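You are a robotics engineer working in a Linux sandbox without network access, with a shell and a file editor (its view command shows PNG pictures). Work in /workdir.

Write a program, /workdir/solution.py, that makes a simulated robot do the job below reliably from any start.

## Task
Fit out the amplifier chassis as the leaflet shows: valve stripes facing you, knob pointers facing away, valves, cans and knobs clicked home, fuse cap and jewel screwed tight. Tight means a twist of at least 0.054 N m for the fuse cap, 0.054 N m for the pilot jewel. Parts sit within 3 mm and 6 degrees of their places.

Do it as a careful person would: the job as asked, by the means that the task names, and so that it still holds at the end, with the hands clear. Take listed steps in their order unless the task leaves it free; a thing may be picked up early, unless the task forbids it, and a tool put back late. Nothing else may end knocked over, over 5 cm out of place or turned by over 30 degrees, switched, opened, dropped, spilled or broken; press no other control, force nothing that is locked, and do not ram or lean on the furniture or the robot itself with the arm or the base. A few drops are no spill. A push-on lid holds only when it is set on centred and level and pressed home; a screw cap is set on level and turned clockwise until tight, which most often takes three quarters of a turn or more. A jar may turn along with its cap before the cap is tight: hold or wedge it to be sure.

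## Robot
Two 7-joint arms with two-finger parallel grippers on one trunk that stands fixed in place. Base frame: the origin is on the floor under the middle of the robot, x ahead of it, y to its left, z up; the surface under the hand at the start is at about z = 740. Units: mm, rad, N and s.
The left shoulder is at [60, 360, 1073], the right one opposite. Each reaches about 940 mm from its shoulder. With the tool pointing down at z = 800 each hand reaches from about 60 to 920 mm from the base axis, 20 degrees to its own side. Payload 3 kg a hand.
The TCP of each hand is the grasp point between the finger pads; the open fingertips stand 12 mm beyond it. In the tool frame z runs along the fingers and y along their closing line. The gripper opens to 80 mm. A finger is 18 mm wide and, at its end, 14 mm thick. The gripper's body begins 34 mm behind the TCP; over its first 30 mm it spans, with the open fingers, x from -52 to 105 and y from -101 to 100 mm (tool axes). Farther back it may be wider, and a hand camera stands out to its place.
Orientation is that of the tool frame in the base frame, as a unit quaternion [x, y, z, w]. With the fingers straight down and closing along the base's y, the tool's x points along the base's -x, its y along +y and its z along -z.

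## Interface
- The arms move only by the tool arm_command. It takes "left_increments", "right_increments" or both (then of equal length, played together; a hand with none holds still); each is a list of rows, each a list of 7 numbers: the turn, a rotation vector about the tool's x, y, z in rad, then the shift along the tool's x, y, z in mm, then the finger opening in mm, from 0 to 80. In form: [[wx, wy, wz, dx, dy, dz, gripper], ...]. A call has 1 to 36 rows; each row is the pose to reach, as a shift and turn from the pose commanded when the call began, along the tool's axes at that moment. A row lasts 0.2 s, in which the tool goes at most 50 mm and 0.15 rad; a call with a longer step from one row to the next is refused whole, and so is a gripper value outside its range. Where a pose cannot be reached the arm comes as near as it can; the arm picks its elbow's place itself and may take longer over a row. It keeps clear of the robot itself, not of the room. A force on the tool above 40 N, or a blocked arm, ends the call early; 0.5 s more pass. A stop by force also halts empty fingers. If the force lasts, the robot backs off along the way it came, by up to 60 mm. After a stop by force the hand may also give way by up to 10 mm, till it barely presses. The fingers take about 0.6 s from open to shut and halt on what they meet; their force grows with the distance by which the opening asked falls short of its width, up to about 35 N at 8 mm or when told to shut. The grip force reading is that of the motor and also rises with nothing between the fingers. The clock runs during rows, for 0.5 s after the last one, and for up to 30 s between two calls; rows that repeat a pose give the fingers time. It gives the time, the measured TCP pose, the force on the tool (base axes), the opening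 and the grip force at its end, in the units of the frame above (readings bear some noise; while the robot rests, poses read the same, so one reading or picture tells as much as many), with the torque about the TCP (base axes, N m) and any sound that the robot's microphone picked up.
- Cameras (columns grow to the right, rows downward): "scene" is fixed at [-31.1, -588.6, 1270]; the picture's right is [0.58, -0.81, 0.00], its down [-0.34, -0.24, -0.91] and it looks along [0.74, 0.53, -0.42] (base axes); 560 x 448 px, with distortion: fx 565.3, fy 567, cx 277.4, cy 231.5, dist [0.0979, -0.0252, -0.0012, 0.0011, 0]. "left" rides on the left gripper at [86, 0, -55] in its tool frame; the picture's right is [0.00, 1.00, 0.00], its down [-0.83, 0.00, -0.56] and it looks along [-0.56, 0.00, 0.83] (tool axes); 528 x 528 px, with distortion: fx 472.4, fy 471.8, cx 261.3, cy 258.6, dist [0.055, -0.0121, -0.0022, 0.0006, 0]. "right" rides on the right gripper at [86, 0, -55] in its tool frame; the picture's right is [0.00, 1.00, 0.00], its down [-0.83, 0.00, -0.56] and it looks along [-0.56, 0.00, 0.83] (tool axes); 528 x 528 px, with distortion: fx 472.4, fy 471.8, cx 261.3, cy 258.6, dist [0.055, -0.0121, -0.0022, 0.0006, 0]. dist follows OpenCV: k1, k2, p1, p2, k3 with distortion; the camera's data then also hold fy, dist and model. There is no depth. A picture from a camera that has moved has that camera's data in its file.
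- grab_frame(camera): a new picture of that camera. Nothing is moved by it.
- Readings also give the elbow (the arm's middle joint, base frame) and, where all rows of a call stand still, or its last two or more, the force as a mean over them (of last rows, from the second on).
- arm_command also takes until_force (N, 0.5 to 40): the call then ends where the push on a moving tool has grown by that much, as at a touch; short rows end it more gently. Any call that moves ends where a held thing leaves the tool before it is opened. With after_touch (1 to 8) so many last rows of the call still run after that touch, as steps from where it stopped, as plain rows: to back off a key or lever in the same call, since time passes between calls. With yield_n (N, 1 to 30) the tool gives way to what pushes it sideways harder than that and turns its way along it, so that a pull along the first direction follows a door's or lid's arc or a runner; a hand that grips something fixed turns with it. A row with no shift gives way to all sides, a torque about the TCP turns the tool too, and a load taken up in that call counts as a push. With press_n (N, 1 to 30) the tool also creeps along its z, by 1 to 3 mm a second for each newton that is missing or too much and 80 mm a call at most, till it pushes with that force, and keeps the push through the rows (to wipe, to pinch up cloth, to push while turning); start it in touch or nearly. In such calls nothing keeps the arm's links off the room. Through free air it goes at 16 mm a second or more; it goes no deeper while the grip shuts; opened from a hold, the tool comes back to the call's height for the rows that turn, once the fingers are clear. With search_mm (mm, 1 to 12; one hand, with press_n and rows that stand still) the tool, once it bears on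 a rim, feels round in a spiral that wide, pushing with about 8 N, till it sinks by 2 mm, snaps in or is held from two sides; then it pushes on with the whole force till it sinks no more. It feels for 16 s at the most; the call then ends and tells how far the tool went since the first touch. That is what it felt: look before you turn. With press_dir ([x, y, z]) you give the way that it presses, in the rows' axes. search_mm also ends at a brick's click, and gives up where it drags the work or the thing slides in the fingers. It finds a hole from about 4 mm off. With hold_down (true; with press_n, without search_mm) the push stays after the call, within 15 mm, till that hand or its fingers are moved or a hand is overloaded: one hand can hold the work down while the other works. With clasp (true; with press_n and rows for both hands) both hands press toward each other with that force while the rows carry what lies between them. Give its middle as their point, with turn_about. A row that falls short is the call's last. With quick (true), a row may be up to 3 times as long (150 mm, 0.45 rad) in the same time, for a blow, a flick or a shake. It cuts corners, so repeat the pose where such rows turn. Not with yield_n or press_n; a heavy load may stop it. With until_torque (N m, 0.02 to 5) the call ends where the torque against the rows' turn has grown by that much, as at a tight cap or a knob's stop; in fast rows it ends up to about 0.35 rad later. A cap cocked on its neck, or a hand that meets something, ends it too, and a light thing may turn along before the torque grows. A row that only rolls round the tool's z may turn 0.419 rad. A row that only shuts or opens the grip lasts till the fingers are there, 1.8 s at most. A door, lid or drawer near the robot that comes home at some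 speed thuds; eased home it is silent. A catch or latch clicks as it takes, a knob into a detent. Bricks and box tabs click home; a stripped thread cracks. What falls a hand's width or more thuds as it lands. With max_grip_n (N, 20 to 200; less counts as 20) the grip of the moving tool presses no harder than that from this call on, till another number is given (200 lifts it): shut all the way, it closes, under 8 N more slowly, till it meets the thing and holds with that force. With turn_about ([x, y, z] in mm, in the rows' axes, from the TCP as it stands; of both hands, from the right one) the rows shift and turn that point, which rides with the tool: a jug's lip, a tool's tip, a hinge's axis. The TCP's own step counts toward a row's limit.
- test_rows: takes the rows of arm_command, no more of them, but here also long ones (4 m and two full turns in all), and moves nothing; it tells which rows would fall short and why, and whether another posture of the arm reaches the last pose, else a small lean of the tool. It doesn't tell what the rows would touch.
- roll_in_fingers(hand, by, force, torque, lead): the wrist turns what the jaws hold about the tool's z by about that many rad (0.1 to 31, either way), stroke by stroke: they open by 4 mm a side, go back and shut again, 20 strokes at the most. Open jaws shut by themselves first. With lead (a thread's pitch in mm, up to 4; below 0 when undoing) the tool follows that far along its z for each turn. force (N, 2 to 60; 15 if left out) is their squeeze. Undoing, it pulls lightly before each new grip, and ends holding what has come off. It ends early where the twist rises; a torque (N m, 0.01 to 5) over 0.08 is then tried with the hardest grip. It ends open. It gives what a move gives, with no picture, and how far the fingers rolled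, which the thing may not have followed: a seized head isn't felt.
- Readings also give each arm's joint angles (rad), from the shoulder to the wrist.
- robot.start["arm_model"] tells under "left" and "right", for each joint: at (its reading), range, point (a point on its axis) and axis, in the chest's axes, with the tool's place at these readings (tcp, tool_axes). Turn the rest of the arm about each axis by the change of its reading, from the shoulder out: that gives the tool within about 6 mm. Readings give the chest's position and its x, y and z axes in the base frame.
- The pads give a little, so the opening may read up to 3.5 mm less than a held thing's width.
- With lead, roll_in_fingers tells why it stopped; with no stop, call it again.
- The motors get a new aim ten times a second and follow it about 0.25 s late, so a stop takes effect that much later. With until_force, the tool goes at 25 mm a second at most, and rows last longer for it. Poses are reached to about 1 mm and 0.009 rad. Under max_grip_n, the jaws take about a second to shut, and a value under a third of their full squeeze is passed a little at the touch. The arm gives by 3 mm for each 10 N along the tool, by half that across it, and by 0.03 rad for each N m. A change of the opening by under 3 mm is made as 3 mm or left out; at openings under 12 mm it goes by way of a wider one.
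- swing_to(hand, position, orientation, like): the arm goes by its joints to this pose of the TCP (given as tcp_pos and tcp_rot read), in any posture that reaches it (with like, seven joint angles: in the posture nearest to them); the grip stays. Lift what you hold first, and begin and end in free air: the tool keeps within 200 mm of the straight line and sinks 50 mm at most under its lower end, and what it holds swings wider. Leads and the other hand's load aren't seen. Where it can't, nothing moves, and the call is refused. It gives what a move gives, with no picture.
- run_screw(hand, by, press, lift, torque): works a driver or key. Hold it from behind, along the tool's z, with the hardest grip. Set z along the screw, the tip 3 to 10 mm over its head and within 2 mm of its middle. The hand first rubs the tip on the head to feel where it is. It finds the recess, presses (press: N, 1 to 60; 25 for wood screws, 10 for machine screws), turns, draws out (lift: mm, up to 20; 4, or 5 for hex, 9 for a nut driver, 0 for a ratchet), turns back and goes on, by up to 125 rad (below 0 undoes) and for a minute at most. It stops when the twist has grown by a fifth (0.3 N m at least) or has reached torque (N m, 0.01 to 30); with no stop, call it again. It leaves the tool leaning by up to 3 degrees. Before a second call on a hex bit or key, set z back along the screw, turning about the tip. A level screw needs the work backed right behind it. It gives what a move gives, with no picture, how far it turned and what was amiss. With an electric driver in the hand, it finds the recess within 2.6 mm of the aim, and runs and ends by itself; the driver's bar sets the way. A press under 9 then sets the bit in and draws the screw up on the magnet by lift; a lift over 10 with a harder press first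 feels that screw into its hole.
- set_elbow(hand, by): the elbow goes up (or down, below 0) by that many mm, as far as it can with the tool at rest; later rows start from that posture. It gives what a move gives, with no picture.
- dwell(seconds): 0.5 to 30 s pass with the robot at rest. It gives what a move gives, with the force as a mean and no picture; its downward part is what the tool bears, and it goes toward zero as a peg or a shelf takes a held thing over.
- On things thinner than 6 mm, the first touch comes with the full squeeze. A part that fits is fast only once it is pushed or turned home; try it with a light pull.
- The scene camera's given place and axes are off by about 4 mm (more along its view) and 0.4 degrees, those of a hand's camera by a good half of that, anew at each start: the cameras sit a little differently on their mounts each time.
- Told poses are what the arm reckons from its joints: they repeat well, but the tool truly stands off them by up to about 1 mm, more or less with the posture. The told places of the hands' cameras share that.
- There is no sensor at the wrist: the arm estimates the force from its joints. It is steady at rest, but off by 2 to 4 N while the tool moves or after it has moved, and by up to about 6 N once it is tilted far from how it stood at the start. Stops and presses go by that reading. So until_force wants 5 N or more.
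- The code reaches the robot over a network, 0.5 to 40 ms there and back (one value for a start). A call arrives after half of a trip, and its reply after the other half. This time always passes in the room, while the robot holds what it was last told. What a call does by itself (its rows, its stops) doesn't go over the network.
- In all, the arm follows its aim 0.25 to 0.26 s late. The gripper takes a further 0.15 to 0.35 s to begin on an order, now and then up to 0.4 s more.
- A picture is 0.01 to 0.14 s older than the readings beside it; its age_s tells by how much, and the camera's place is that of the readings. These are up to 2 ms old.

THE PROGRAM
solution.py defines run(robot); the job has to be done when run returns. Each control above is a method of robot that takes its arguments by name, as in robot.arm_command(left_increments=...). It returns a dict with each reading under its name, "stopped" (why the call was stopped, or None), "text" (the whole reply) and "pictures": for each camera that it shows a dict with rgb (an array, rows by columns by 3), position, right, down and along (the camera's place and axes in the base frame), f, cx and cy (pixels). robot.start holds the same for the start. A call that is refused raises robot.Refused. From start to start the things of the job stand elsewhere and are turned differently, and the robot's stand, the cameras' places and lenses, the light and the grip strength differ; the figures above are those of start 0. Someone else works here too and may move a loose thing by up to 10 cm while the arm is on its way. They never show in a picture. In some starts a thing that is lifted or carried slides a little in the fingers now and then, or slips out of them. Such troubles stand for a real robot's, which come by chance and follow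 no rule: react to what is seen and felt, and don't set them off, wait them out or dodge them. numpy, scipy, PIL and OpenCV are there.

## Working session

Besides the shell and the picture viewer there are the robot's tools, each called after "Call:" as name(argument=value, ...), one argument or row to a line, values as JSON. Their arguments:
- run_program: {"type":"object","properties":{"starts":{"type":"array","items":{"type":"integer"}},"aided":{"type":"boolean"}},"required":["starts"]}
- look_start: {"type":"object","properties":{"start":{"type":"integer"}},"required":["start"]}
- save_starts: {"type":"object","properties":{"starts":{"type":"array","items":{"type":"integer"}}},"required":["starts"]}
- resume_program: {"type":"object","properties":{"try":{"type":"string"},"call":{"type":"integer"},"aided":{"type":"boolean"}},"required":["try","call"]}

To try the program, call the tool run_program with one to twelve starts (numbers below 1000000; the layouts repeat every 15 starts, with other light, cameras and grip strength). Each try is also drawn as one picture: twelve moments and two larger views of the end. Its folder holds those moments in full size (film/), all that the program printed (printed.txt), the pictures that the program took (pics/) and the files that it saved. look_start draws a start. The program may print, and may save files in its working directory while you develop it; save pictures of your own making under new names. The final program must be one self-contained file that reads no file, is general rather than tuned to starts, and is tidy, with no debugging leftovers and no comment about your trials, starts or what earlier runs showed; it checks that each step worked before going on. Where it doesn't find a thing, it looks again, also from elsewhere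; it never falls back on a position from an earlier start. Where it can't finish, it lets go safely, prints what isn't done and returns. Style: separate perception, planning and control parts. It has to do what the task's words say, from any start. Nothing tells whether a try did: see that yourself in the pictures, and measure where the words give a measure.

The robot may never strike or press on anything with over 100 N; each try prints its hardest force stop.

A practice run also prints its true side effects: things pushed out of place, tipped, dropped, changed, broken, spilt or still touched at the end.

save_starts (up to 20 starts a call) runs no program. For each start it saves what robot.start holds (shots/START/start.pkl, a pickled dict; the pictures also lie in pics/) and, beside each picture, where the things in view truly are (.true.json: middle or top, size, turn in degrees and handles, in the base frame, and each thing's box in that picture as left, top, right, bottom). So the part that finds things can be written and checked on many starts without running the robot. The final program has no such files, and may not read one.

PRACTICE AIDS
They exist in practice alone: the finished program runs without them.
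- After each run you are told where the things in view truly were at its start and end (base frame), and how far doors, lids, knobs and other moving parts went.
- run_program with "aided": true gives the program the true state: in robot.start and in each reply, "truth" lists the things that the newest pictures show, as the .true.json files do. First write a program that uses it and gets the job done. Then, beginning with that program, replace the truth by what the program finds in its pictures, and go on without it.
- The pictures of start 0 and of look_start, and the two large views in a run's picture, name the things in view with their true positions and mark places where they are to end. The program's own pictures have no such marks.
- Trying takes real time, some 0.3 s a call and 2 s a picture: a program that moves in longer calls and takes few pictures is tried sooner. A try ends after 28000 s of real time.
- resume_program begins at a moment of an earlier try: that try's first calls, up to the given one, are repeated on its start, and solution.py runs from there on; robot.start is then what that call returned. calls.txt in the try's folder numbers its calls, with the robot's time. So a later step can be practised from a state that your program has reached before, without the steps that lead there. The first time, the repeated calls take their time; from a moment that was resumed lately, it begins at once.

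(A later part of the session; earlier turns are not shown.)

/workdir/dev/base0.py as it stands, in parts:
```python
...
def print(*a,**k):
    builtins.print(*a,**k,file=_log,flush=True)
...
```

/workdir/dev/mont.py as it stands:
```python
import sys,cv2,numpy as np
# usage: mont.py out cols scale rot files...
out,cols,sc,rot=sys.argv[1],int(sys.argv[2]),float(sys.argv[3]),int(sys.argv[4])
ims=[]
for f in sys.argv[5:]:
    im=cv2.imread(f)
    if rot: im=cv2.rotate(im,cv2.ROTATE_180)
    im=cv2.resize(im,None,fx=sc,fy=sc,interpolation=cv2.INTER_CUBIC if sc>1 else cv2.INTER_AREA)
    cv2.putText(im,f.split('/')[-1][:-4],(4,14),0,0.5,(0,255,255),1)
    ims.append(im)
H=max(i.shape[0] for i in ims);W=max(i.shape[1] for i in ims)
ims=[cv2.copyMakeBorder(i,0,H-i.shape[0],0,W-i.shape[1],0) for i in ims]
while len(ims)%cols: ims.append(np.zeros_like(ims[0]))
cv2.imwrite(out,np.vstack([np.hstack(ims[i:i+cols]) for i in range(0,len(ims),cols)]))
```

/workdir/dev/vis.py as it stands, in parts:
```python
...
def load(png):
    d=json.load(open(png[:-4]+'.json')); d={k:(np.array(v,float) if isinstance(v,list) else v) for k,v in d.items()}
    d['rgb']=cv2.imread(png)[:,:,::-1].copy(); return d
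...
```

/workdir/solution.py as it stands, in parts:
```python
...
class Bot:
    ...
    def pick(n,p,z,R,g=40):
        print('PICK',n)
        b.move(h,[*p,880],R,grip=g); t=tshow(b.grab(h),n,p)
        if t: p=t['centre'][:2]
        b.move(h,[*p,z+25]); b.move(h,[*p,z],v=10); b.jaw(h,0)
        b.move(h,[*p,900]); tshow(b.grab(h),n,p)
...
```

```bash
cd /workdir; grep VARIANT runs/007*/log.txt; for s in 12 57 87 0 30 60; do echo == $s; grep -E "^step|^stroke|^regrip" runs/007_start$s/log.txt | sed 's/hand yaw //; s/F \[[^]]*\]//; s/.stopped in row \([0-9]*\) (right hand): the /ST\1 /' | cut -c1-75 | head -26; done
```

```text
runs/007_start0/log.txt:VARIANT 1
runs/007_start12/log.txt:VARIANT 1
runs/007_start30/log.txt:VARIANT 0
runs/007_start57/log.txt:VARIANT 0
runs/007_start60/log.txt:VARIANT 1
runs/007_start87/log.txt:VARIANT 1
== 12
regrip 79.3 z 825.6 Tz 0.01  (820.0, 150.0) []
regrip 79.6 z 825.2 Tz 0.01  (820.0, -50.0) []
regrip 79.7 z 824.1 Tz 0.02  (819.0, 107.0) []
stroke 14.9 z 823.8 Tz -0.04  (818.0, 42.0) []
stroke 8.9 z 823.8 Tz -0.01  (818.0, 36.0) [ST3 torque grew by the amount a
stroke 3.4 z 823.8 Tz 0.07  (818.0, 31.0) [ST3 torque grew by the amount as
regrip 80.3 z 823.9 Tz -0.02  (818.0, 35.0) []
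stroke 54.4 z 823.8 Tz 0.05  (818.0, 9.0) [ST5 torque grew by the amount as
stroke 34.9 z 823.8 Tz 0.1  (818.0, -8.0) [ST5 torque grew by the amount as
stroke 32.8 z 823.7 Tz -0.03  (818.0, -10.0) [ST2 torque grew by the amount
regrip 79.7 z 823.8 Tz 0.04  (818.0, -10.0) []
stroke 79.4 z 823.9 Tz -0.04  (818.0, -9.0) [ST2 torque grew by the amount 
stroke 78.2 z 823.9 Tz 0.07  (818.0, -10.0) [ST2 torque grew by the amount 
stroke 77.8 z 823.9 Tz 0.03  (818.0, -10.0) [ST2 torque grew by the amount 
regrip 79.4 z 823.9 Tz 0.0  (818.0, -10.0) []
stroke 79.1 z 823.9 Tz -0.07  (818.0, -9.0) [ST2 torque grew by the amount 
stroke 78.1 z 823.9 Tz 0.05  (818.0, -10.0) [ST2 torque grew by the amount 
stroke 78.2 z 823.9 Tz 0.11  (818.0, -9.0) [ST2 torque grew by the amount a
regrip 79.9 z 823.9 Tz 0.11  (818.0, -10.0) []
== 57
regrip 79.3 z 824.9 Tz 0.02  (820.0, 150.0) []
regrip 79.9 z 824.2 Tz -0.03  (820.0, -51.0) []
regrip 79.5 z 823.7 Tz 0.0  (819.0, 107.0) []
step 59.2 z 823.6 Tz 0.05  (819.0, 87.0) []
step 39.2 z 823.5 Tz 0.02  (819.0, 67.0) []
step 19.1 z 823.4 Tz 0.17  (818.0, 47.0) []
step -0.8 z 823.5 Tz 0.15  (818.0, 27.0) []
step -20.9 z 823.4 Tz 0.04  (818.0, 7.0) []
step -40.6 z 823.3 Tz 0.2  (818.0, -10.0) []
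step -60.3 z 823.4 Tz 0.47  (818.0, -10.0) []
step -80.5 z 823.4 Tz 0.21  (818.0, -10.0) []
step -100.5 z 823.4 Tz 0.27  (818.0, -10.0) []
step -120.4 z 823.5 Tz 0.16  (818.0, -10.0) []
regrip 79.4 z 823.7 Tz 0.07  (818.0, -10.0) []
step 60.1 z 823.8 Tz 0.19  (818.0, -10.0) []
step 39.4 z 823.8 Tz -0.06  (818.0, -10.0) []
step 20.0 z 823.8 Tz 0.42  (818.0, -10.0) []
step -0.3 z 823.8 Tz 0.04  (818.0, -10.0) []
step -19.8 z 823.8 Tz 0.3  (818.0, -10.0) []
step -40.2 z 823.9 Tz 0.17  (818.0, -10.0) []
step -59.9 z 823.9 Tz 0.34  (818.0, -10.0) []
step -80.3 z 824.0 Tz 0.26  (818.0, -10.0) []
step -99.9 z 824.1 Tz 0.05  (818.0, -10.0) []
step -119.8 z 824.0 Tz 0.3  (818.0, -10.0) []
regrip 79.4 z 823.7 Tz 0.06  (818.0, -10.0) []
step 60.0 z 823.8 Tz 0.25  (818.0, -10.0) []
== 87
regrip 79.3 z 824.7 Tz -0.1  (820.0, 150.0) []
regrip 80.0 z 824.2 Tz -0.07  (820.0, -50.0) []
regrip 80.3 z 823.2 Tz -0.11  (819.0, 107.0) []
stroke 72.0 z 823.2 Tz 0.0  (819.0, 99.0) [ST3 torque grew by the amount as
stroke 6.7 z 823.0 Tz 0.02  (818.0, 33.0) []
stroke -23.7 z 822.9 Tz 0.06  (818.0, 3.0) [ST7 torque grew by the amount a
regrip 79.7 z 822.9 Tz -0.03  (818.0, 3.0) []
stroke 66.5 z 822.8 Tz -0.06  (818.0, -8.0) [ST3 torque grew by the amount 
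stroke 64.1 z 822.9 Tz -0.08  (818.0, -6.0) [ST2 torque grew by the amount 
stroke 59.3 z 822.9 Tz -0.06  (818.0, -3.0) [ST3 torque grew by the amount 
regrip 80.0 z 822.7 Tz 0.09  (818.0, -3.0) []
stroke 78.6 z 822.7 Tz 0.13  (818.0, -9.0) [ST2 torque grew by the amount a
stroke 77.2 z 822.7 Tz 0.09  (818.0, -9.0) [ST2 torque grew by the amount a
stroke 77.0 z 822.7 Tz 0.11  (818.0, -9.0) [ST2 torque grew by the amount a
regrip 79.7 z 822.7 Tz 0.09  (818.0, -9.0) []
stroke 79.4 z 822.7 Tz 0.05  (818.0, -9.0) [ST2 torque grew by the amount a
stroke 78.6 z 822.7 Tz 0.01  (818.0, -9.0) [ST2 torque grew by the amount a
stroke 78.3 z 822.7 Tz 0.03  (818.0, -9.0) [ST2 torque grew by the amount a
regrip 79.8 z 822.7 Tz -0.03  (818.0, -9.0) []
== 0
regrip 79.4 z 844.5 Tz -0.15  (830.0, -113.0) []
regrip 80.1 z 844.0 Tz -0.04  (829.0, 47.0) []
regrip 80.0 z 842.5 Tz -0.16  (828.0, -153.0) []
stroke 75.6 z 842.5 Tz 0.01  (828.0, -157.0) [ST3 torque grew by the amount
stroke 36.4 z 842.1 Tz 0.05  (828.0, 163.0) [ST8 torque grew by the amount 
stroke -28.6 z 841.9 Tz 0.12  (828.0, 99.0) []
regrip 80.1 z 842.9 Tz -0.14  (828.0, 99.0) []
stroke 78.3 z 842.9 Tz -0.03  (828.0, 97.0) [ST2 torque grew by the amount 
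stroke 76.5 z 842.9 Tz 0.13  (828.0, 95.0) [ST2 torque grew by the amount a
stroke 67.2 z 843.0 Tz 0.01  (828.0, 91.0) [ST3 torque grew by the amount a
regrip 80.3 z 844.0 Tz 0.01  (828.0, 91.0) []
stroke 77.8 z 843.9 Tz 0.01  (828.0, 93.0) [ST2 torque grew by the amount a
stroke 77.3 z 843.9 Tz 0.07  (828.0, 93.0) [ST2 torque grew by the amount a
stroke 70.8 z 843.6 Tz -0.06  (828.0, 90.0) [ST2 torque grew by the amount 
regrip 80.4 z 844.4 Tz 0.16  (828.0, 89.0) []
stroke 76.6 z 844.4 Tz 0.05  (828.0, 94.0) [ST2 torque grew by the amount a
stroke 75.6 z 844.4 Tz -0.07  (828.0, 93.0) [ST2 torque grew by the amount 
stroke 71.6 z 844.4 Tz 0.12  (828.0, 94.0) [ST2 torque grew by the amount a
regrip 79.9 z 845.2 Tz 0.03  (828.0, 94.0) []
== 30
regrip 79.7 z 844.6 Tz 0.05  (830.0, -113.0) []
regrip 80.0 z 844.2 Tz 0.22  (829.0, 47.0) []
regrip 80.2 z 843.6 Tz 0.07  (828.0, -153.0) []
step 60.1 z 843.5 Tz 0.06  (828.0, -173.0) []
step 40.4 z 843.5 Tz -0.07  (828.0, 168.0) []
step 20.4 z 843.4 Tz -0.05  (828.0, 148.0) []
step 0.5 z 843.3 Tz 0.01  (828.0, 128.0) []
step -19.6 z 843.2 Tz 0.08  (828.0, 107.0) []
step -39.7 z 843.1 Tz 0.09  (828.0, 88.0) []
step -59.3 z 843.0 Tz 0.28  (828.0, 87.0) []
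step -79.6 z 843.1 Tz 0.07  (828.0, 87.0) []
step -99.7 z 843.0 Tz 0.31  (828.0, 87.0) []
step -119.3 z 843.1 Tz 0.23  (828.0, 87.0) []
regrip 79.9 z 843.9 Tz 0.09  (828.0, 88.0) []
step 59.8 z 844.0 Tz 0.15  (828.0, 87.0) []
step 39.7 z 844.0 Tz 0.15  (828.0, 87.0) []
step 19.9 z 844.0 Tz 0.12  (828.0, 87.0) []
step 0.0 z 844.0 Tz 0.28  (828.0, 87.0) []
step -20.1 z 844.1 Tz 0.2  (828.0, 87.0) []
step -40.2 z 844.2 Tz 0.31  (828.0, 87.0) []
step -59.9 z 844.2 Tz 0.4  (828.0, 87.0) []
step -80.2 z 844.3 Tz -0.05  (828.0, 87.0) []
step -100.1 z 844.1 Tz 0.13  (828.0, 87.0) []
step -120.3 z 844.0 Tz -0.15  (828.0, 87.0) []
regrip 80.2 z 843.8 Tz 0.03  (828.0, 88.0) []
step 59.9 z 843.7 Tz 0.04  (828.0, 87.0) []
== 60
regrip 80.2 z 844.9 Tz -0.03  (830.0, -113.0) []
regrip 79.8 z 844.1 Tz 0.02  (829.0, 47.0) []
regrip 80.2 z 843.8 Tz 0.04  (828.0, -153.0) []
stroke 41.8 z 843.6 Tz -0.05  (828.0, 169.0) [ST8 torque grew by the amount
stroke 31.6 z 843.6 Tz 0.06  (828.0, 158.0) [ST3 torque grew by the amount 
stroke -33.4 z 843.3 Tz 0.03  (828.0, 94.0) []
regrip 80.0 z 843.9 Tz 0.12  (828.0, 94.0) []
stroke 77.7 z 843.8 Tz 0.01  (828.0, 92.0) [ST2 torque grew by the amount a
stroke 73.2 z 843.8 Tz 0.07  (828.0, 93.0) [ST2 torque grew by the amount a
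stroke 66.7 z 843.4 Tz -0.02  (828.0, 93.0) [ST3 torque grew by the amount 
regrip 79.9 z 844.5 Tz 0.05  (828.0, 93.0) []
stroke 79.4 z 844.5 Tz 0.06  (828.0, 94.0) [ST2 torque grew by the amount a
stroke 72.4 z 844.5 Tz 0.12  (828.0, 93.0) [ST3 torque grew by the amount a
stroke 71.9 z 844.5 Tz 0.18  (828.0, 93.0) [ST2 torque grew by the amount a
regrip 79.8 z 844.9 Tz 0.03  (828.0, 93.0) []
stroke 73.6 z 844.9 Tz 0.06  (828.0, 92.0) [ST3 torque grew by the amount a
stroke 68.2 z 844.9 Tz 0.03  (828.0, 93.0) [ST3 torque grew by the amount a
stroke 63.2 z 844.9 Tz 0.0  (828.0, 94.0) [ST3 torque grew by the amount as
regrip 80.2 z 845.0 Tz -0.04  (828.0, 94.0) []
```

```bash
cd /workdir
python3 - <<'EOF'
import pickle,glob,numpy as np
seen={}
for f in glob.glob('runs/00[4567]*/pics.pkl'):
    for p in pickle.load(open(f,'rb')):
        C=[t for t in p['truth'] if t['name']=='amplifier chassis']
        if not C: continue
        C=np.array(C[0]['centre'])*[1,1,0]+[2,0,0]
        for t in p['truth']:
            if not any(k in t['name'] for k in ('valve','knob','can','fuse','jewel')):
                seen[(t['name'],C[0])]=(np.array(t['centre'])-C,t['size'],t['yaw'],t['foot_top_z'])
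for k in sorted(seen): print(k,seen[k])
EOF
python3 dev/mont.py tmp/a.png 4 0.9 1 runs/004_start0/pics/00[5-9]_left.png runs/004_start0/pics/01[1-5]_left.png $(ls runs/005_start0/pics/*right.png | sed -n '3p;4p;7p;8p;12p;13p;16p;17p'); ls runs/004_start0/pics/*png | wc -l
```

```text
('album', np.float64(650.0)) (array([  98., -480.,  748.]), [85.0, 40.0, 16.0], -95.0, [740.0, 756.0])
('amplifier board', np.float64(650.0)) (array([ 93.,   0., 754.]), [760.0, 530.0, 28.0], -90.0, [740.0, 768.0])
('amplifier board', np.float64(700.0)) (array([ 93.,   0., 754.]), [760.0, 530.0, 28.0], -90.0, [740.0, 768.0])
('amplifier chassis', np.float64(650.0)) (array([ -2.,   0., 811.]), [390.0, 200.0, 118.0], -90.0, [752.0, 870.0])
('amplifier chassis', np.float64(700.0)) (array([ -2.,   0., 811.]), [390.0, 200.0, 118.0], -90.0, [752.0, 870.0])
('amplifier chassis', np.float64(701.0)) (array([ -2.,   0., 811.]), [390.0, 200.0, 118.0], -90.0, [752.0, 870.0])
('tuner box', np.float64(650.0)) (array([ -17., -453.,  749.]), [70.0, 48.0, 18.0], -3.0, [740.0, 758.0])
16
```

View /workdir/tmp/a.png

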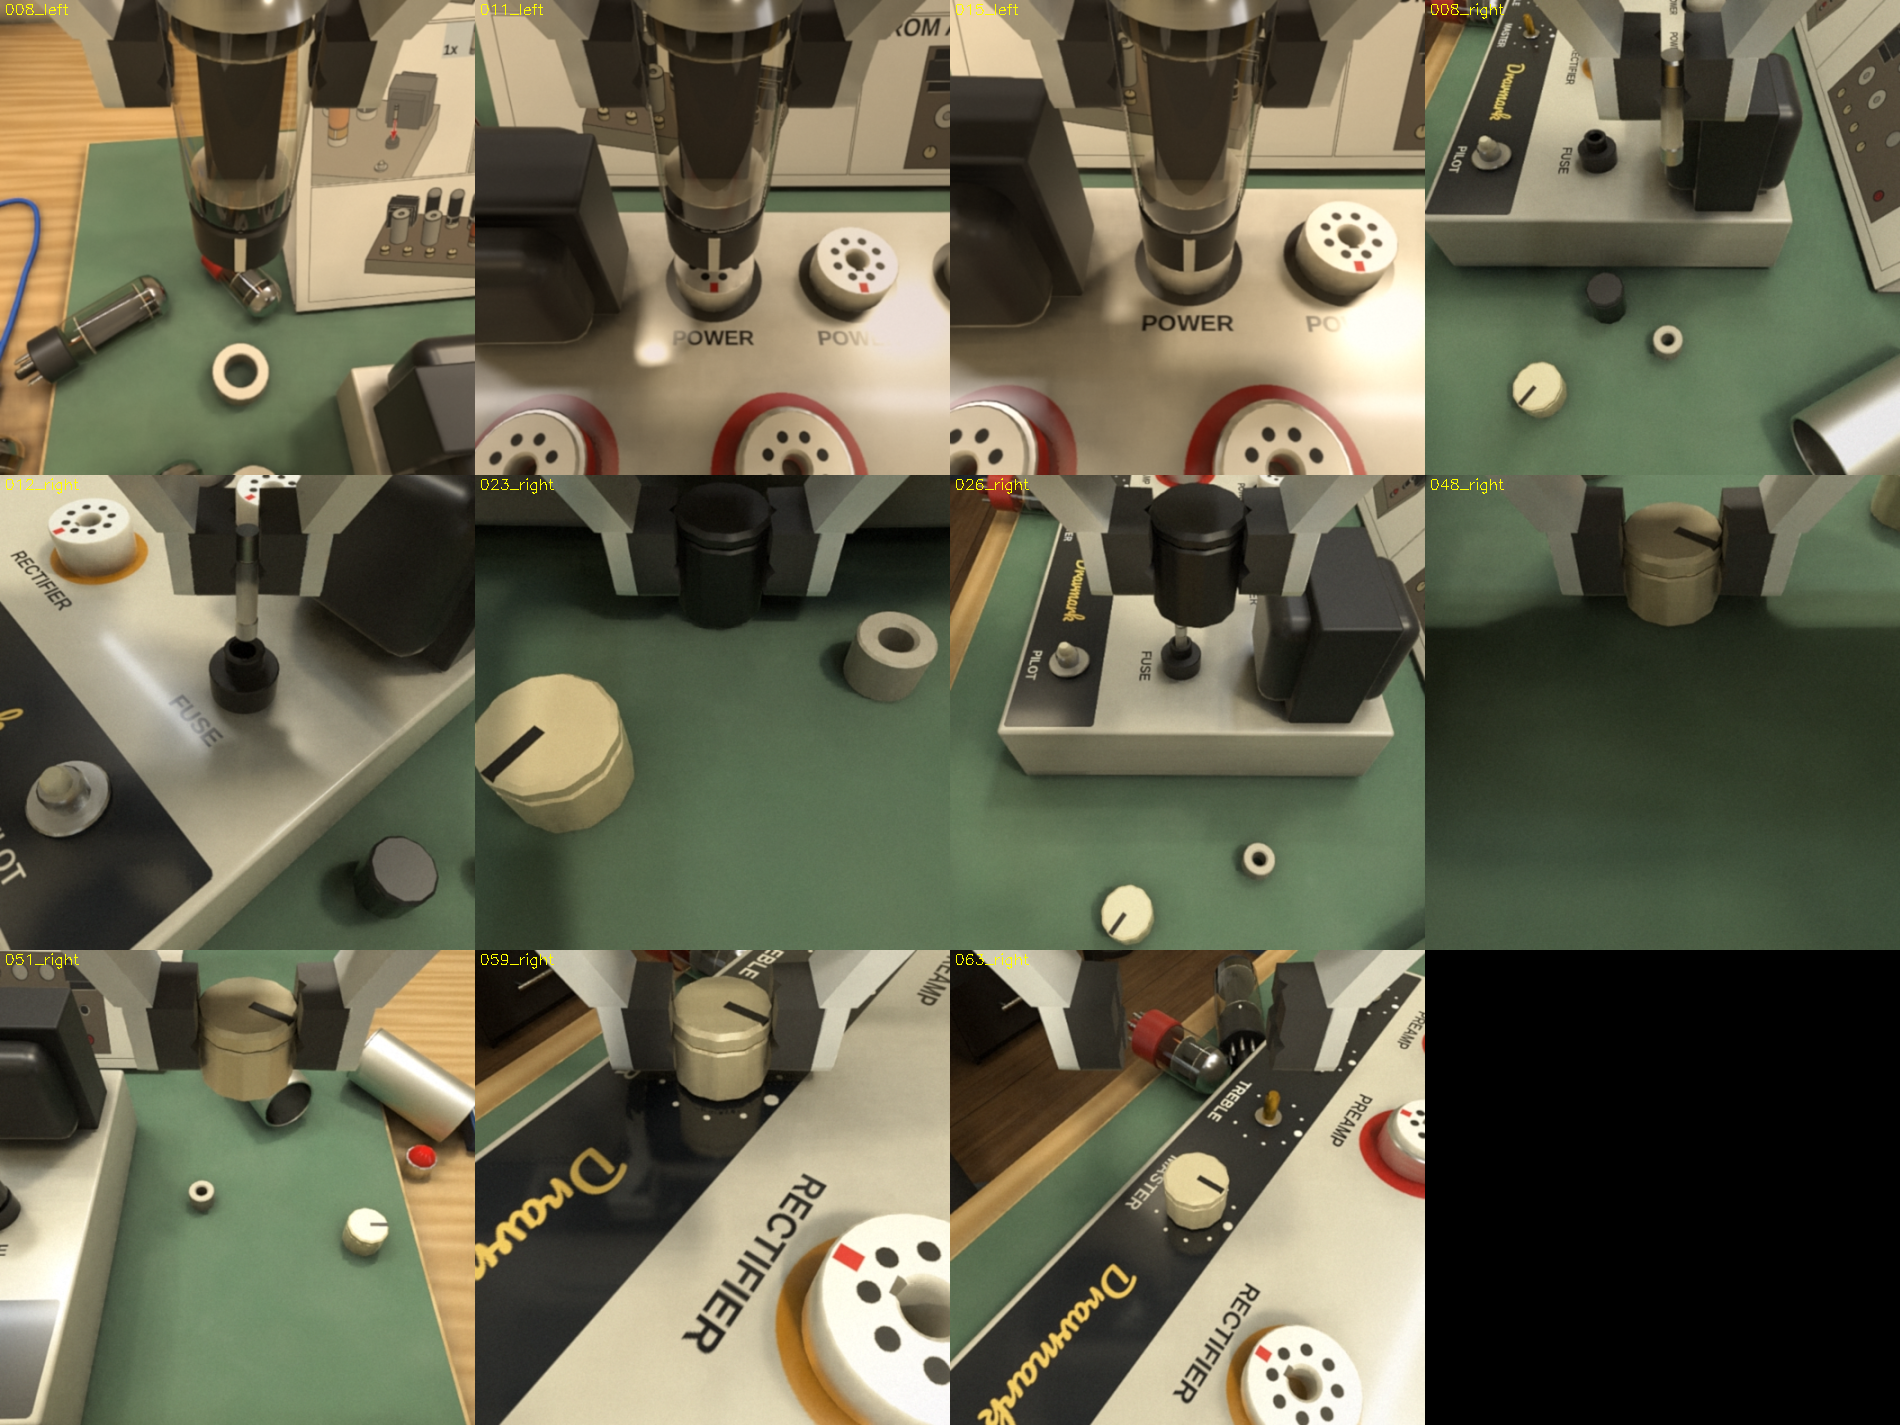

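```bash
cd /workdir
python3 - <<'EOF'
import pickle,numpy as np,sys
sys.path.insert(0,'dev')
from vis import *
np.set_printoptions(precision=4)
for s in range(6):
    d=pickle.load(open(f'shots/{s}/start.pkl','rb'))
    for h in ('left','right'):
        p=d['pictures'][h];R=Rot.from_quat(d[h+'_tcp_rot']).as_matrix()
        print(s,h,R.T@(p['position']-d[h+'_tcp_pos']),R.T@p['along'],R.T@p['right'],p['f'],p['cx'],p['dist'][:2], np.round(d[h+'_tcp_pos']))
for f in ('runs/004_start0','runs/004_start15'):
  for p in pickle.load(open(f+'/pics.pkl','rb'))[::4]:
    t,R=p['tcp']; print(p['cam'],R.T@(p['position']-t),R.T@p['along'],p['f'],p['age_s'])
EOF
```

```text
0 left [ 87.4  -0.2 -53.1] [-0.5613 -0.001   0.8276] [-0.0009  1.      0.0005] 472.4 261.3 [ 0.055  -0.0121] [ 552.  269. 1122.]
0 right [ 86.   -0.6 -55.5] [-0.5612 -0.0007  0.8277] [-0.0009  1.      0.0002] 472.4 261.3 [ 0.055  -0.0121] [ 545. -196. 1074.]
1 left [ 86.5   0.2 -53.4] [-0.5627  0.0006  0.8266] [-0.0003  1.     -0.001 ] 472.4 261.3 [ 0.055  -0.0121] [ 556.  186. 1064.]
1 right [ 86.0101  -0.6044 -55.326 ] [-0.5623  0.001   0.827 ] [-0.      1.     -0.0012] 472.4 261.3 [ 0.055  -0.0121] [ 451. -250. 1062.]
2 left [ 84.4053   0.4687 -52.9313] [-0.5635 -0.0017  0.8262] [-0.0007  1.      0.0016] 472.4 261.3 [ 0.055  -0.0121] [ 599.  266. 1074.]
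2 right [ 85.4   0.6 -55.3] [-0.5625 -0.0011  0.8269] [0.0002 1.     0.0014] 472.4 261.3 [ 0.055  -0.0121] [ 621. -218. 1063.]
3 left [ 86.4  -1.5 -52.6] [-0.5629 -0.0004  0.8265] [-0.0012  1.     -0.0004] 472.4 261.3 [ 0.055  -0.0121] [ 549.  370. 1047.]
3 right [ 85.2  -0.9 -55.4] [-0.5622  0.001   0.827 ] [-0.0005  1.     -0.0016] 472.4 261.3 [ 0.055  -0.0121] [ 658. -144. 1068.]
4 left [ 84.8  -1.  -53. ] [-0.5621 -0.0004  0.8271] [-0.0012  1.     -0.0002] 472.4 261.3 [ 0.055  -0.0121] [ 548.  158. 1094.]
4 right [ 84.9  -0.3 -55.2] [-0.5616 -0.0007  0.8275] [-0.0011  1.      0.0001] 472.4 261.3 [ 0.055  -0.0121] [ 576. -204. 1034.]
5 left [ 86.6078  -0.7331 -53.0254] [-0.5648 -0.0001  0.8253] [0.0007 1.     0.0006] 472.4 261.3 [ 0.055  -0.0121] [ 489.  322. 1055.]
5 right [ 85.8029  -0.5568 -55.2   ] [-0.5644 -0.001   0.8255] [-0.0001  1.      0.001 ] 472.4 261.3 [ 0.055  -0.0121] [ 532. -145. 1076.]
left [ 87.1844  -0.5707 -52.7849] [-0.5611 -0.0018  0.8278] 472.4 0.045
left [ 87.1117  -0.2162 -52.752 ] [-0.5607 -0.0016  0.828 ] 472.4 0.052
left [ 87.0104  -0.4533 -52.6519] [-0.5618 -0.0008  0.8274] 472.4 0.051
left [ 87.2637   0.2412 -52.9549] [-0.5611 -0.0018  0.8278] 472.4 0.055
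left [ 84.0523   0.9168 -52.8468] [-0.5613 -0.0005  0.8277] 472.4 0.09
left [ 84.1256   0.8262 -52.6306] [-0.5624  0.001   0.8269] 472.4 0.113
left [ 84.112    0.2554 -52.763 ] [-0.561   0.0012  0.8278] 472.4 0.098
left [ 83.9422   0.0489 -52.3622] [-0.5609  0.0012  0.8279] 472.4 0.116
```

```bash
cd /workdir; ls -la . dev runs shots/0 shots/0/pics; cat dev/base0.py; cat dev/vis.py; cat dev/mont.py
```

```text
.:
total 48
drwxr-xr-x  9 agent agent 4096 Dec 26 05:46 .
drwxr-xr-x 22 root  root  4096 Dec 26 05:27 ..
drwx------  3 agent agent 4096 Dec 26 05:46 .config
drwxr-xr-x  2 agent agent 4096 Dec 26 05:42 dev
drwxr-xr-x  2 agent agent 4096 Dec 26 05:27 pics
drwxr-xr-x 25 agent agent 4096 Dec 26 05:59 runs
drwxr-xr-x 17 agent agent 4096 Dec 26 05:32 shots
-rw-r--r--  1 agent agent 6028 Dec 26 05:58 solution.py
drwxr-xr-x  3 agent agent 4096 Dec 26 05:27 start0
drwxr-xr-x  2 agent agent 4096 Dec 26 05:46 tmp

dev:
total 20
drwxr-xr-x 2 agent agent 4096 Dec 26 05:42 .
drwxr-xr-x 9 agent agent 4096 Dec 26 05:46 ..
-rw-r--r-- 1 agent agent 3615 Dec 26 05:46 base0.py
-rw-r--r-- 1 agent agent  711 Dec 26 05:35 mont.py
-rw-r--r-- 1 agent agent 1570 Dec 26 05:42 vis.py

runs:
total 100
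drwxr-xr-x 25 agent agent 4096 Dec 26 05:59 .
drwxr-xr-x  9 agent agent 4096 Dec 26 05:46 ..
drwxr-xr-x  4 agent agent 4096 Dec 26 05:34 002_start0
drwxr-xr-x  4 agent agent 4096 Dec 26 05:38 003_start0
drwxr-xr-x  4 agent agent 4096 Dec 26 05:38 003_start1
drwxr-xr-x  4 agent agent 4096 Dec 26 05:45 004_start0
drwxr-xr-x  4 agent agent 4096 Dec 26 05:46 004_start15
drwxr-xr-x  4 agent agent 4096 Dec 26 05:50 005_start0
drwxr-xr-x  4 agent agent 4096 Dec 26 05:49 005_start15
drwxr-xr-x  4 agent agent 4096 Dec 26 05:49 005_start30
drwxr-xr-x  4 agent agent 4096 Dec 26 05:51 005_start45
drwxr-xr-x  4 agent agent 4096 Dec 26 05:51 005_start60
drwxr-xr-x  4 agent agent 4096 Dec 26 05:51 005_start75
drwxr-xr-x  4 agent agent 4096 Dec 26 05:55 006_start12
drwxr-xr-x  4 agent agent 4096 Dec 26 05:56 006_start27
drwxr-xr-x  4 agent agent 4096 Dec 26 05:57 006_start42
drwxr-xr-x  4 agent agent 4096 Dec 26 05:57 006_start57
drwxr-xr-x  4 agent agent 4096 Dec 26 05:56 006_start72
drwxr-xr-x  4 agent agent 4096 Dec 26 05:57 006_start87
drwxr-xr-x  4 agent agent 4096 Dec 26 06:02 007_start0
drwxr-xr-x  4 agent agent 4096 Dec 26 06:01 007_start12
drwxr-xr-x  4 agent agent 4096 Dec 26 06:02 007_start30
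drwxr-xr-x  4 agent agent 4096 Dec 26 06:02 007_start57
drwxr-xr-x  4 agent agent 4096 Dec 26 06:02 007_start60
drwxr-xr-x  4 agent agent 4096 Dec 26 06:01 007_start87

shots/0:
total 2388
drwxr-xr-x  3 agent agent    4096 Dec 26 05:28 .
drwxr-xr-x 17 agent agent    4096 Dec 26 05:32 ..
drwxr-xr-x  2 agent agent    4096 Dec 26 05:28 pics
-rw-r--r--  1 agent agent 2430316 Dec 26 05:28 start.pkl

shots/0/pics:
total 1204
drwxr-xr-x 2 agent agent   4096 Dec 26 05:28 .
drwxr-xr-x 3 agent agent   4096 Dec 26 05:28 ..
-rw-r--r-- 1 agent agent    272 Jan  1  1970 000_left.json
-rw-r--r-- 1 agent agent 351928 Jan  1  1970 000_left.png
-rw-r--r-- 1 agent agent   2541 Jan  1  1970 000_left.true.json
-rw-r--r-- 1 agent agent    274 Jan  1  1970 000_right.json
-rw-r--r-- 1 agent agent 399655 Jan  1  1970 000_right.png
-rw-r--r-- 1 agent agent   2544 Jan  1  1970 000_right.true.json
-rw-r--r-- 1 agent agent    275 Jan  1  1970 000_scene.json
-rw-r--r-- 1 agent agent 443679 Jan  1  1970 000_scene.png
-rw-r--r-- 1 agent agent   2747 Jan  1  1970 000_scene.true.json
import numpy as np, cv2, time, pickle
from scipy.spatial.transform import Rotation as Rot
np.set_printoptions(precision=2,suppress=True,linewidth=160)
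def unit(v):
    v=np.asarray(v,float); return v/np.linalg.norm(v)
CAM_P=np.array([86.,0,-55]); 
_a=np.arctan2(0.5612,0.8277)
CAM_R=np.array([[0,1,0],[-np.cos(_a),0,-np.sin(_a)],[-np.sin(_a),0,np.cos(_a)]]).T
DOWN=np.diag([-1.,1,-1])
def Rz(d): return Rot.from_euler('z',d,degrees=True).as_matrix()
def Ry(d): return Rot.from_euler('y',d,degrees=True).as_matrix()
def Rx(d): return Rot.from_euler('x',d,degrees=True).as_matrix()
class Bot:
    def __init__(s,robot):
        s.r=robot; s.last=robot.start; s.grip={h:min(80,s.last[h+'_opening']) for h in ('left','right')}
        s.cmd={h:s.pose(h) for h in ('left','right')}; s.pics=[]; s.verbose=True
    def pose(s,h):
        return np.array(s.last[h+'_tcp_pos'],float),Rot.from_quat(s.last[h+'_tcp_rot']).as_matrix()
    def err(s,h):
        p,R=s.pose(h); return p-s.cmd[h][0], np.degrees(Rot.from_matrix(R@s.cmd[h][1].T).as_rotvec())
    def call(s,name,**kw):
        t=time.time(); c=s.last['clock']
        r=getattr(s.r,name)(**kw)
        if 'clock' in r and name!='grab_frame': s.last=r
        s.dt=(time.time()-t, s.last['clock']-c)
        return r
    def extra(s):
        return [l for l in s.last['text'].split('\n') if not l.startswith(('left_','right_','chest','clock','left joints','right joints'))]
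    def rep(s,h,tag=''):
        print(tag,h,'real %.1f sim %.1f'%s.dt,'pos',s.pose(h)[0],'err',*s.err(h),'F',s.last[h+'_force'],'T',s.last[h+'_wrist_torque'],'op',s.last[h+'_opening'],s.last[h+'_finger_force'],[e[:110] for e in s.extra()])
    def move(s,h,p,R=None,grip=None,v=45,w=0.14,hold=0,**kw):
        p0,R0=s.cmd[h]
        if R is None: R=R0
        if grip is not None: s.grip[h]=grip
        d=R0.T@(np.asarray(p,float)-p0); rv=Rot.from_matrix(R0.T@R).as_rotvec()
        n=int(max(1,np.ceil(np.linalg.norm(d)/v),np.ceil(np.linalg.norm(rv)/w)))
        rows=[list(rv*k/n)+list(d*k/n)+[s.grip[h]] for k in range(1,n+1)]
        rows+=[rows[-1]]*hold
        s.call('arm_command',**{h+'_increments':rows},**kw)
        s.cmd[h]=(np.asarray(p,float),R)
        if s.verbose: s.rep(h,'move')
        if s.last['stopped']: s.cmd[h]=s.pose(h)
        elif 'press_n' in kw: s.cmd[h]=(s.pose(h)[0]-[0,0,0.3*s.last[h+'_force'][2]],R)
        elif np.linalg.norm(s.last[h+'_force'])<4 and np.linalg.norm(s.err(h)[0])>1.2: s.cmd[h]=s.pose(h)
        return s.last
    def jaw(s,h,g,**kw):
        return s.move(h,*s.cmd[h],grip=g,**kw)
    def grab(s,c):
        r=s.call('grab_frame',camera=c)
        pic=dict(r['pictures'][c]); pic['cam']=c
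        if c!='scene': pic['tcp']=s.pose(c); pic['joints']=s.last[c+'_joint angles']
        pic['other']={h:s.pose(h) for h in ('left','right')}
        pic['truth']=r.get('truth')
        s.pics.append(pic)
        return pic
    def look(s,h,cam,target,up,**kw):
        z=unit(np.asarray(target,float)-cam); x=unit(np.cross(z,up)); y=np.cross(z,x)
        R=np.c_[x,y,z]@CAM_R.T
        s.move(h,np.asarray(cam)-R@CAM_P,R,**kw)
        return s.grab(h)
    def save(s,name='pics.pkl'):
        pickle.dump(s.pics,open(name,'wb'))
import builtins
_log=open('log.txt','w')
def print(*a,**k):
    builtins.print(*a,**k,file=_log,flush=True)
def truth(r,name,near):
    c=[t for t in r['truth'] if t['name']==name]
    return min(c,key=lambda t:np.linalg.norm(np.array(t['centre'][:2])-near[:2])) if c else None
def tshow(r,name,near):
    t=truth(r,name,np.array(near)); print('   TRUTH',name,t and (t['centre'],t['yaw'],t['tilt'])); return t
import numpy as np, cv2, json, pickle, glob
from scipy.spatial.transform import Rotation as Rot
np.set_printoptions(precision=2,suppress=True,linewidth=170)
def load(png):
    d=json.load(open(png[:-4]+'.json')); d={k:(np.array(v,float) if isinstance(v,list) else v) for k,v in d.items()}
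    d['rgb']=cv2.imread(png)[:,:,::-1].copy(); return d
def camRt(p):
    R=np.c_[p['right'],p['down'],p['along']]; u,_,v=np.linalg.svd(R); return u@v,np.array(p['position'],float)
def proj(p,X,Rt=None):
    R,t=Rt or camRt(p); Y=(np.asarray(X,float)-t)@R
    x=Y[...,0]/Y[...,2]; y=Y[...,1]/Y[...,2]; k1,k2,p1,p2,k3=p['dist']; r=x*x+y*y; g=1+k1*r+k2*r*r
    xd=x*g+2*p1*x*y+p2*(r+2*x*x); yd=y*g+p1*(r+2*y*y)+2*p2*x*y
    return np.stack([p['f']*xd+p['cx'],p['fy']*yd+p['cy']],-1)
def ortho(p,x0,x1,y0,y1,z,s=1,Rt=None):
    xs=np.arange(x1,x0,-1/s); ys=np.arange(y1,y0,-1/s)
    X=np.stack(np.broadcast_arrays(xs[:,None],ys[None,:],z),-1)
    uv=proj(p,X,Rt).astype(np.float32)
    return cv2.remap(p['rgb'],uv[...,0],uv[...,1],cv2.INTER_CUBIC)
def ray(p,uv,Rt=None):
    R,t=Rt or camRt(p)
    K=np.array([[p['f'],0,p['cx']],[0,p['fy'],p['cy']],[0,0,1]])
    n=cv2.undistortPoints(np.array(uv,float).reshape(-1,1,2),K,np.array(p['dist'],float)).reshape(-1,2)
    d=np.c_[n,np.ones(len(n))]@R.T
    return t,d/np.linalg.norm(d,axis=1)[:,None]
def tri(obs):
    A=np.zeros((3,3));b=np.zeros(3)
    for p,uv in obs:
        t,d=ray(p,uv);M=np.eye(3)-np.outer(d[0],d[0]);A+=M;b+=M@t
    return np.linalg.solve(A,b)
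def save(f,rgb): cv2.imwrite(f,np.ascontiguousarray(rgb[:,:,::-1]))
import sys,cv2,numpy as np
# usage: mont.py out cols scale rot files...
out,cols,sc,rot=sys.argv[1],int(sys.argv[2]),float(sys.argv[3]),int(sys.argv[4])
ims=[]
for f in sys.argv[5:]:
    im=cv2.imread(f)
    if rot: im=cv2.rotate(im,cv2.ROTATE_180)
    im=cv2.resize(im,None,fx=sc,fy=sc,interpolation=cv2.INTER_CUBIC if sc>1 else cv2.INTER_AREA)
    cv2.putText(im,f.split('/')[-1][:-4],(4,14),0,0.5,(0,255,255),1)
    ims.append(im)
H=max(i.shape[0] for i in ims);W=max(i.shape[1] for i in ims)
ims=[cv2.copyMakeBorder(i,0,H-i.shape[0],0,W-i.shape[1],0) for i in ims]
while len(ims)%cols: ims.append(np.zeros_like(ims[0]))
cv2.imwrite(out,np.vstack([np.hstack(ims[i:i+cols]) for i in range(0,len(ims),cols)]))
```

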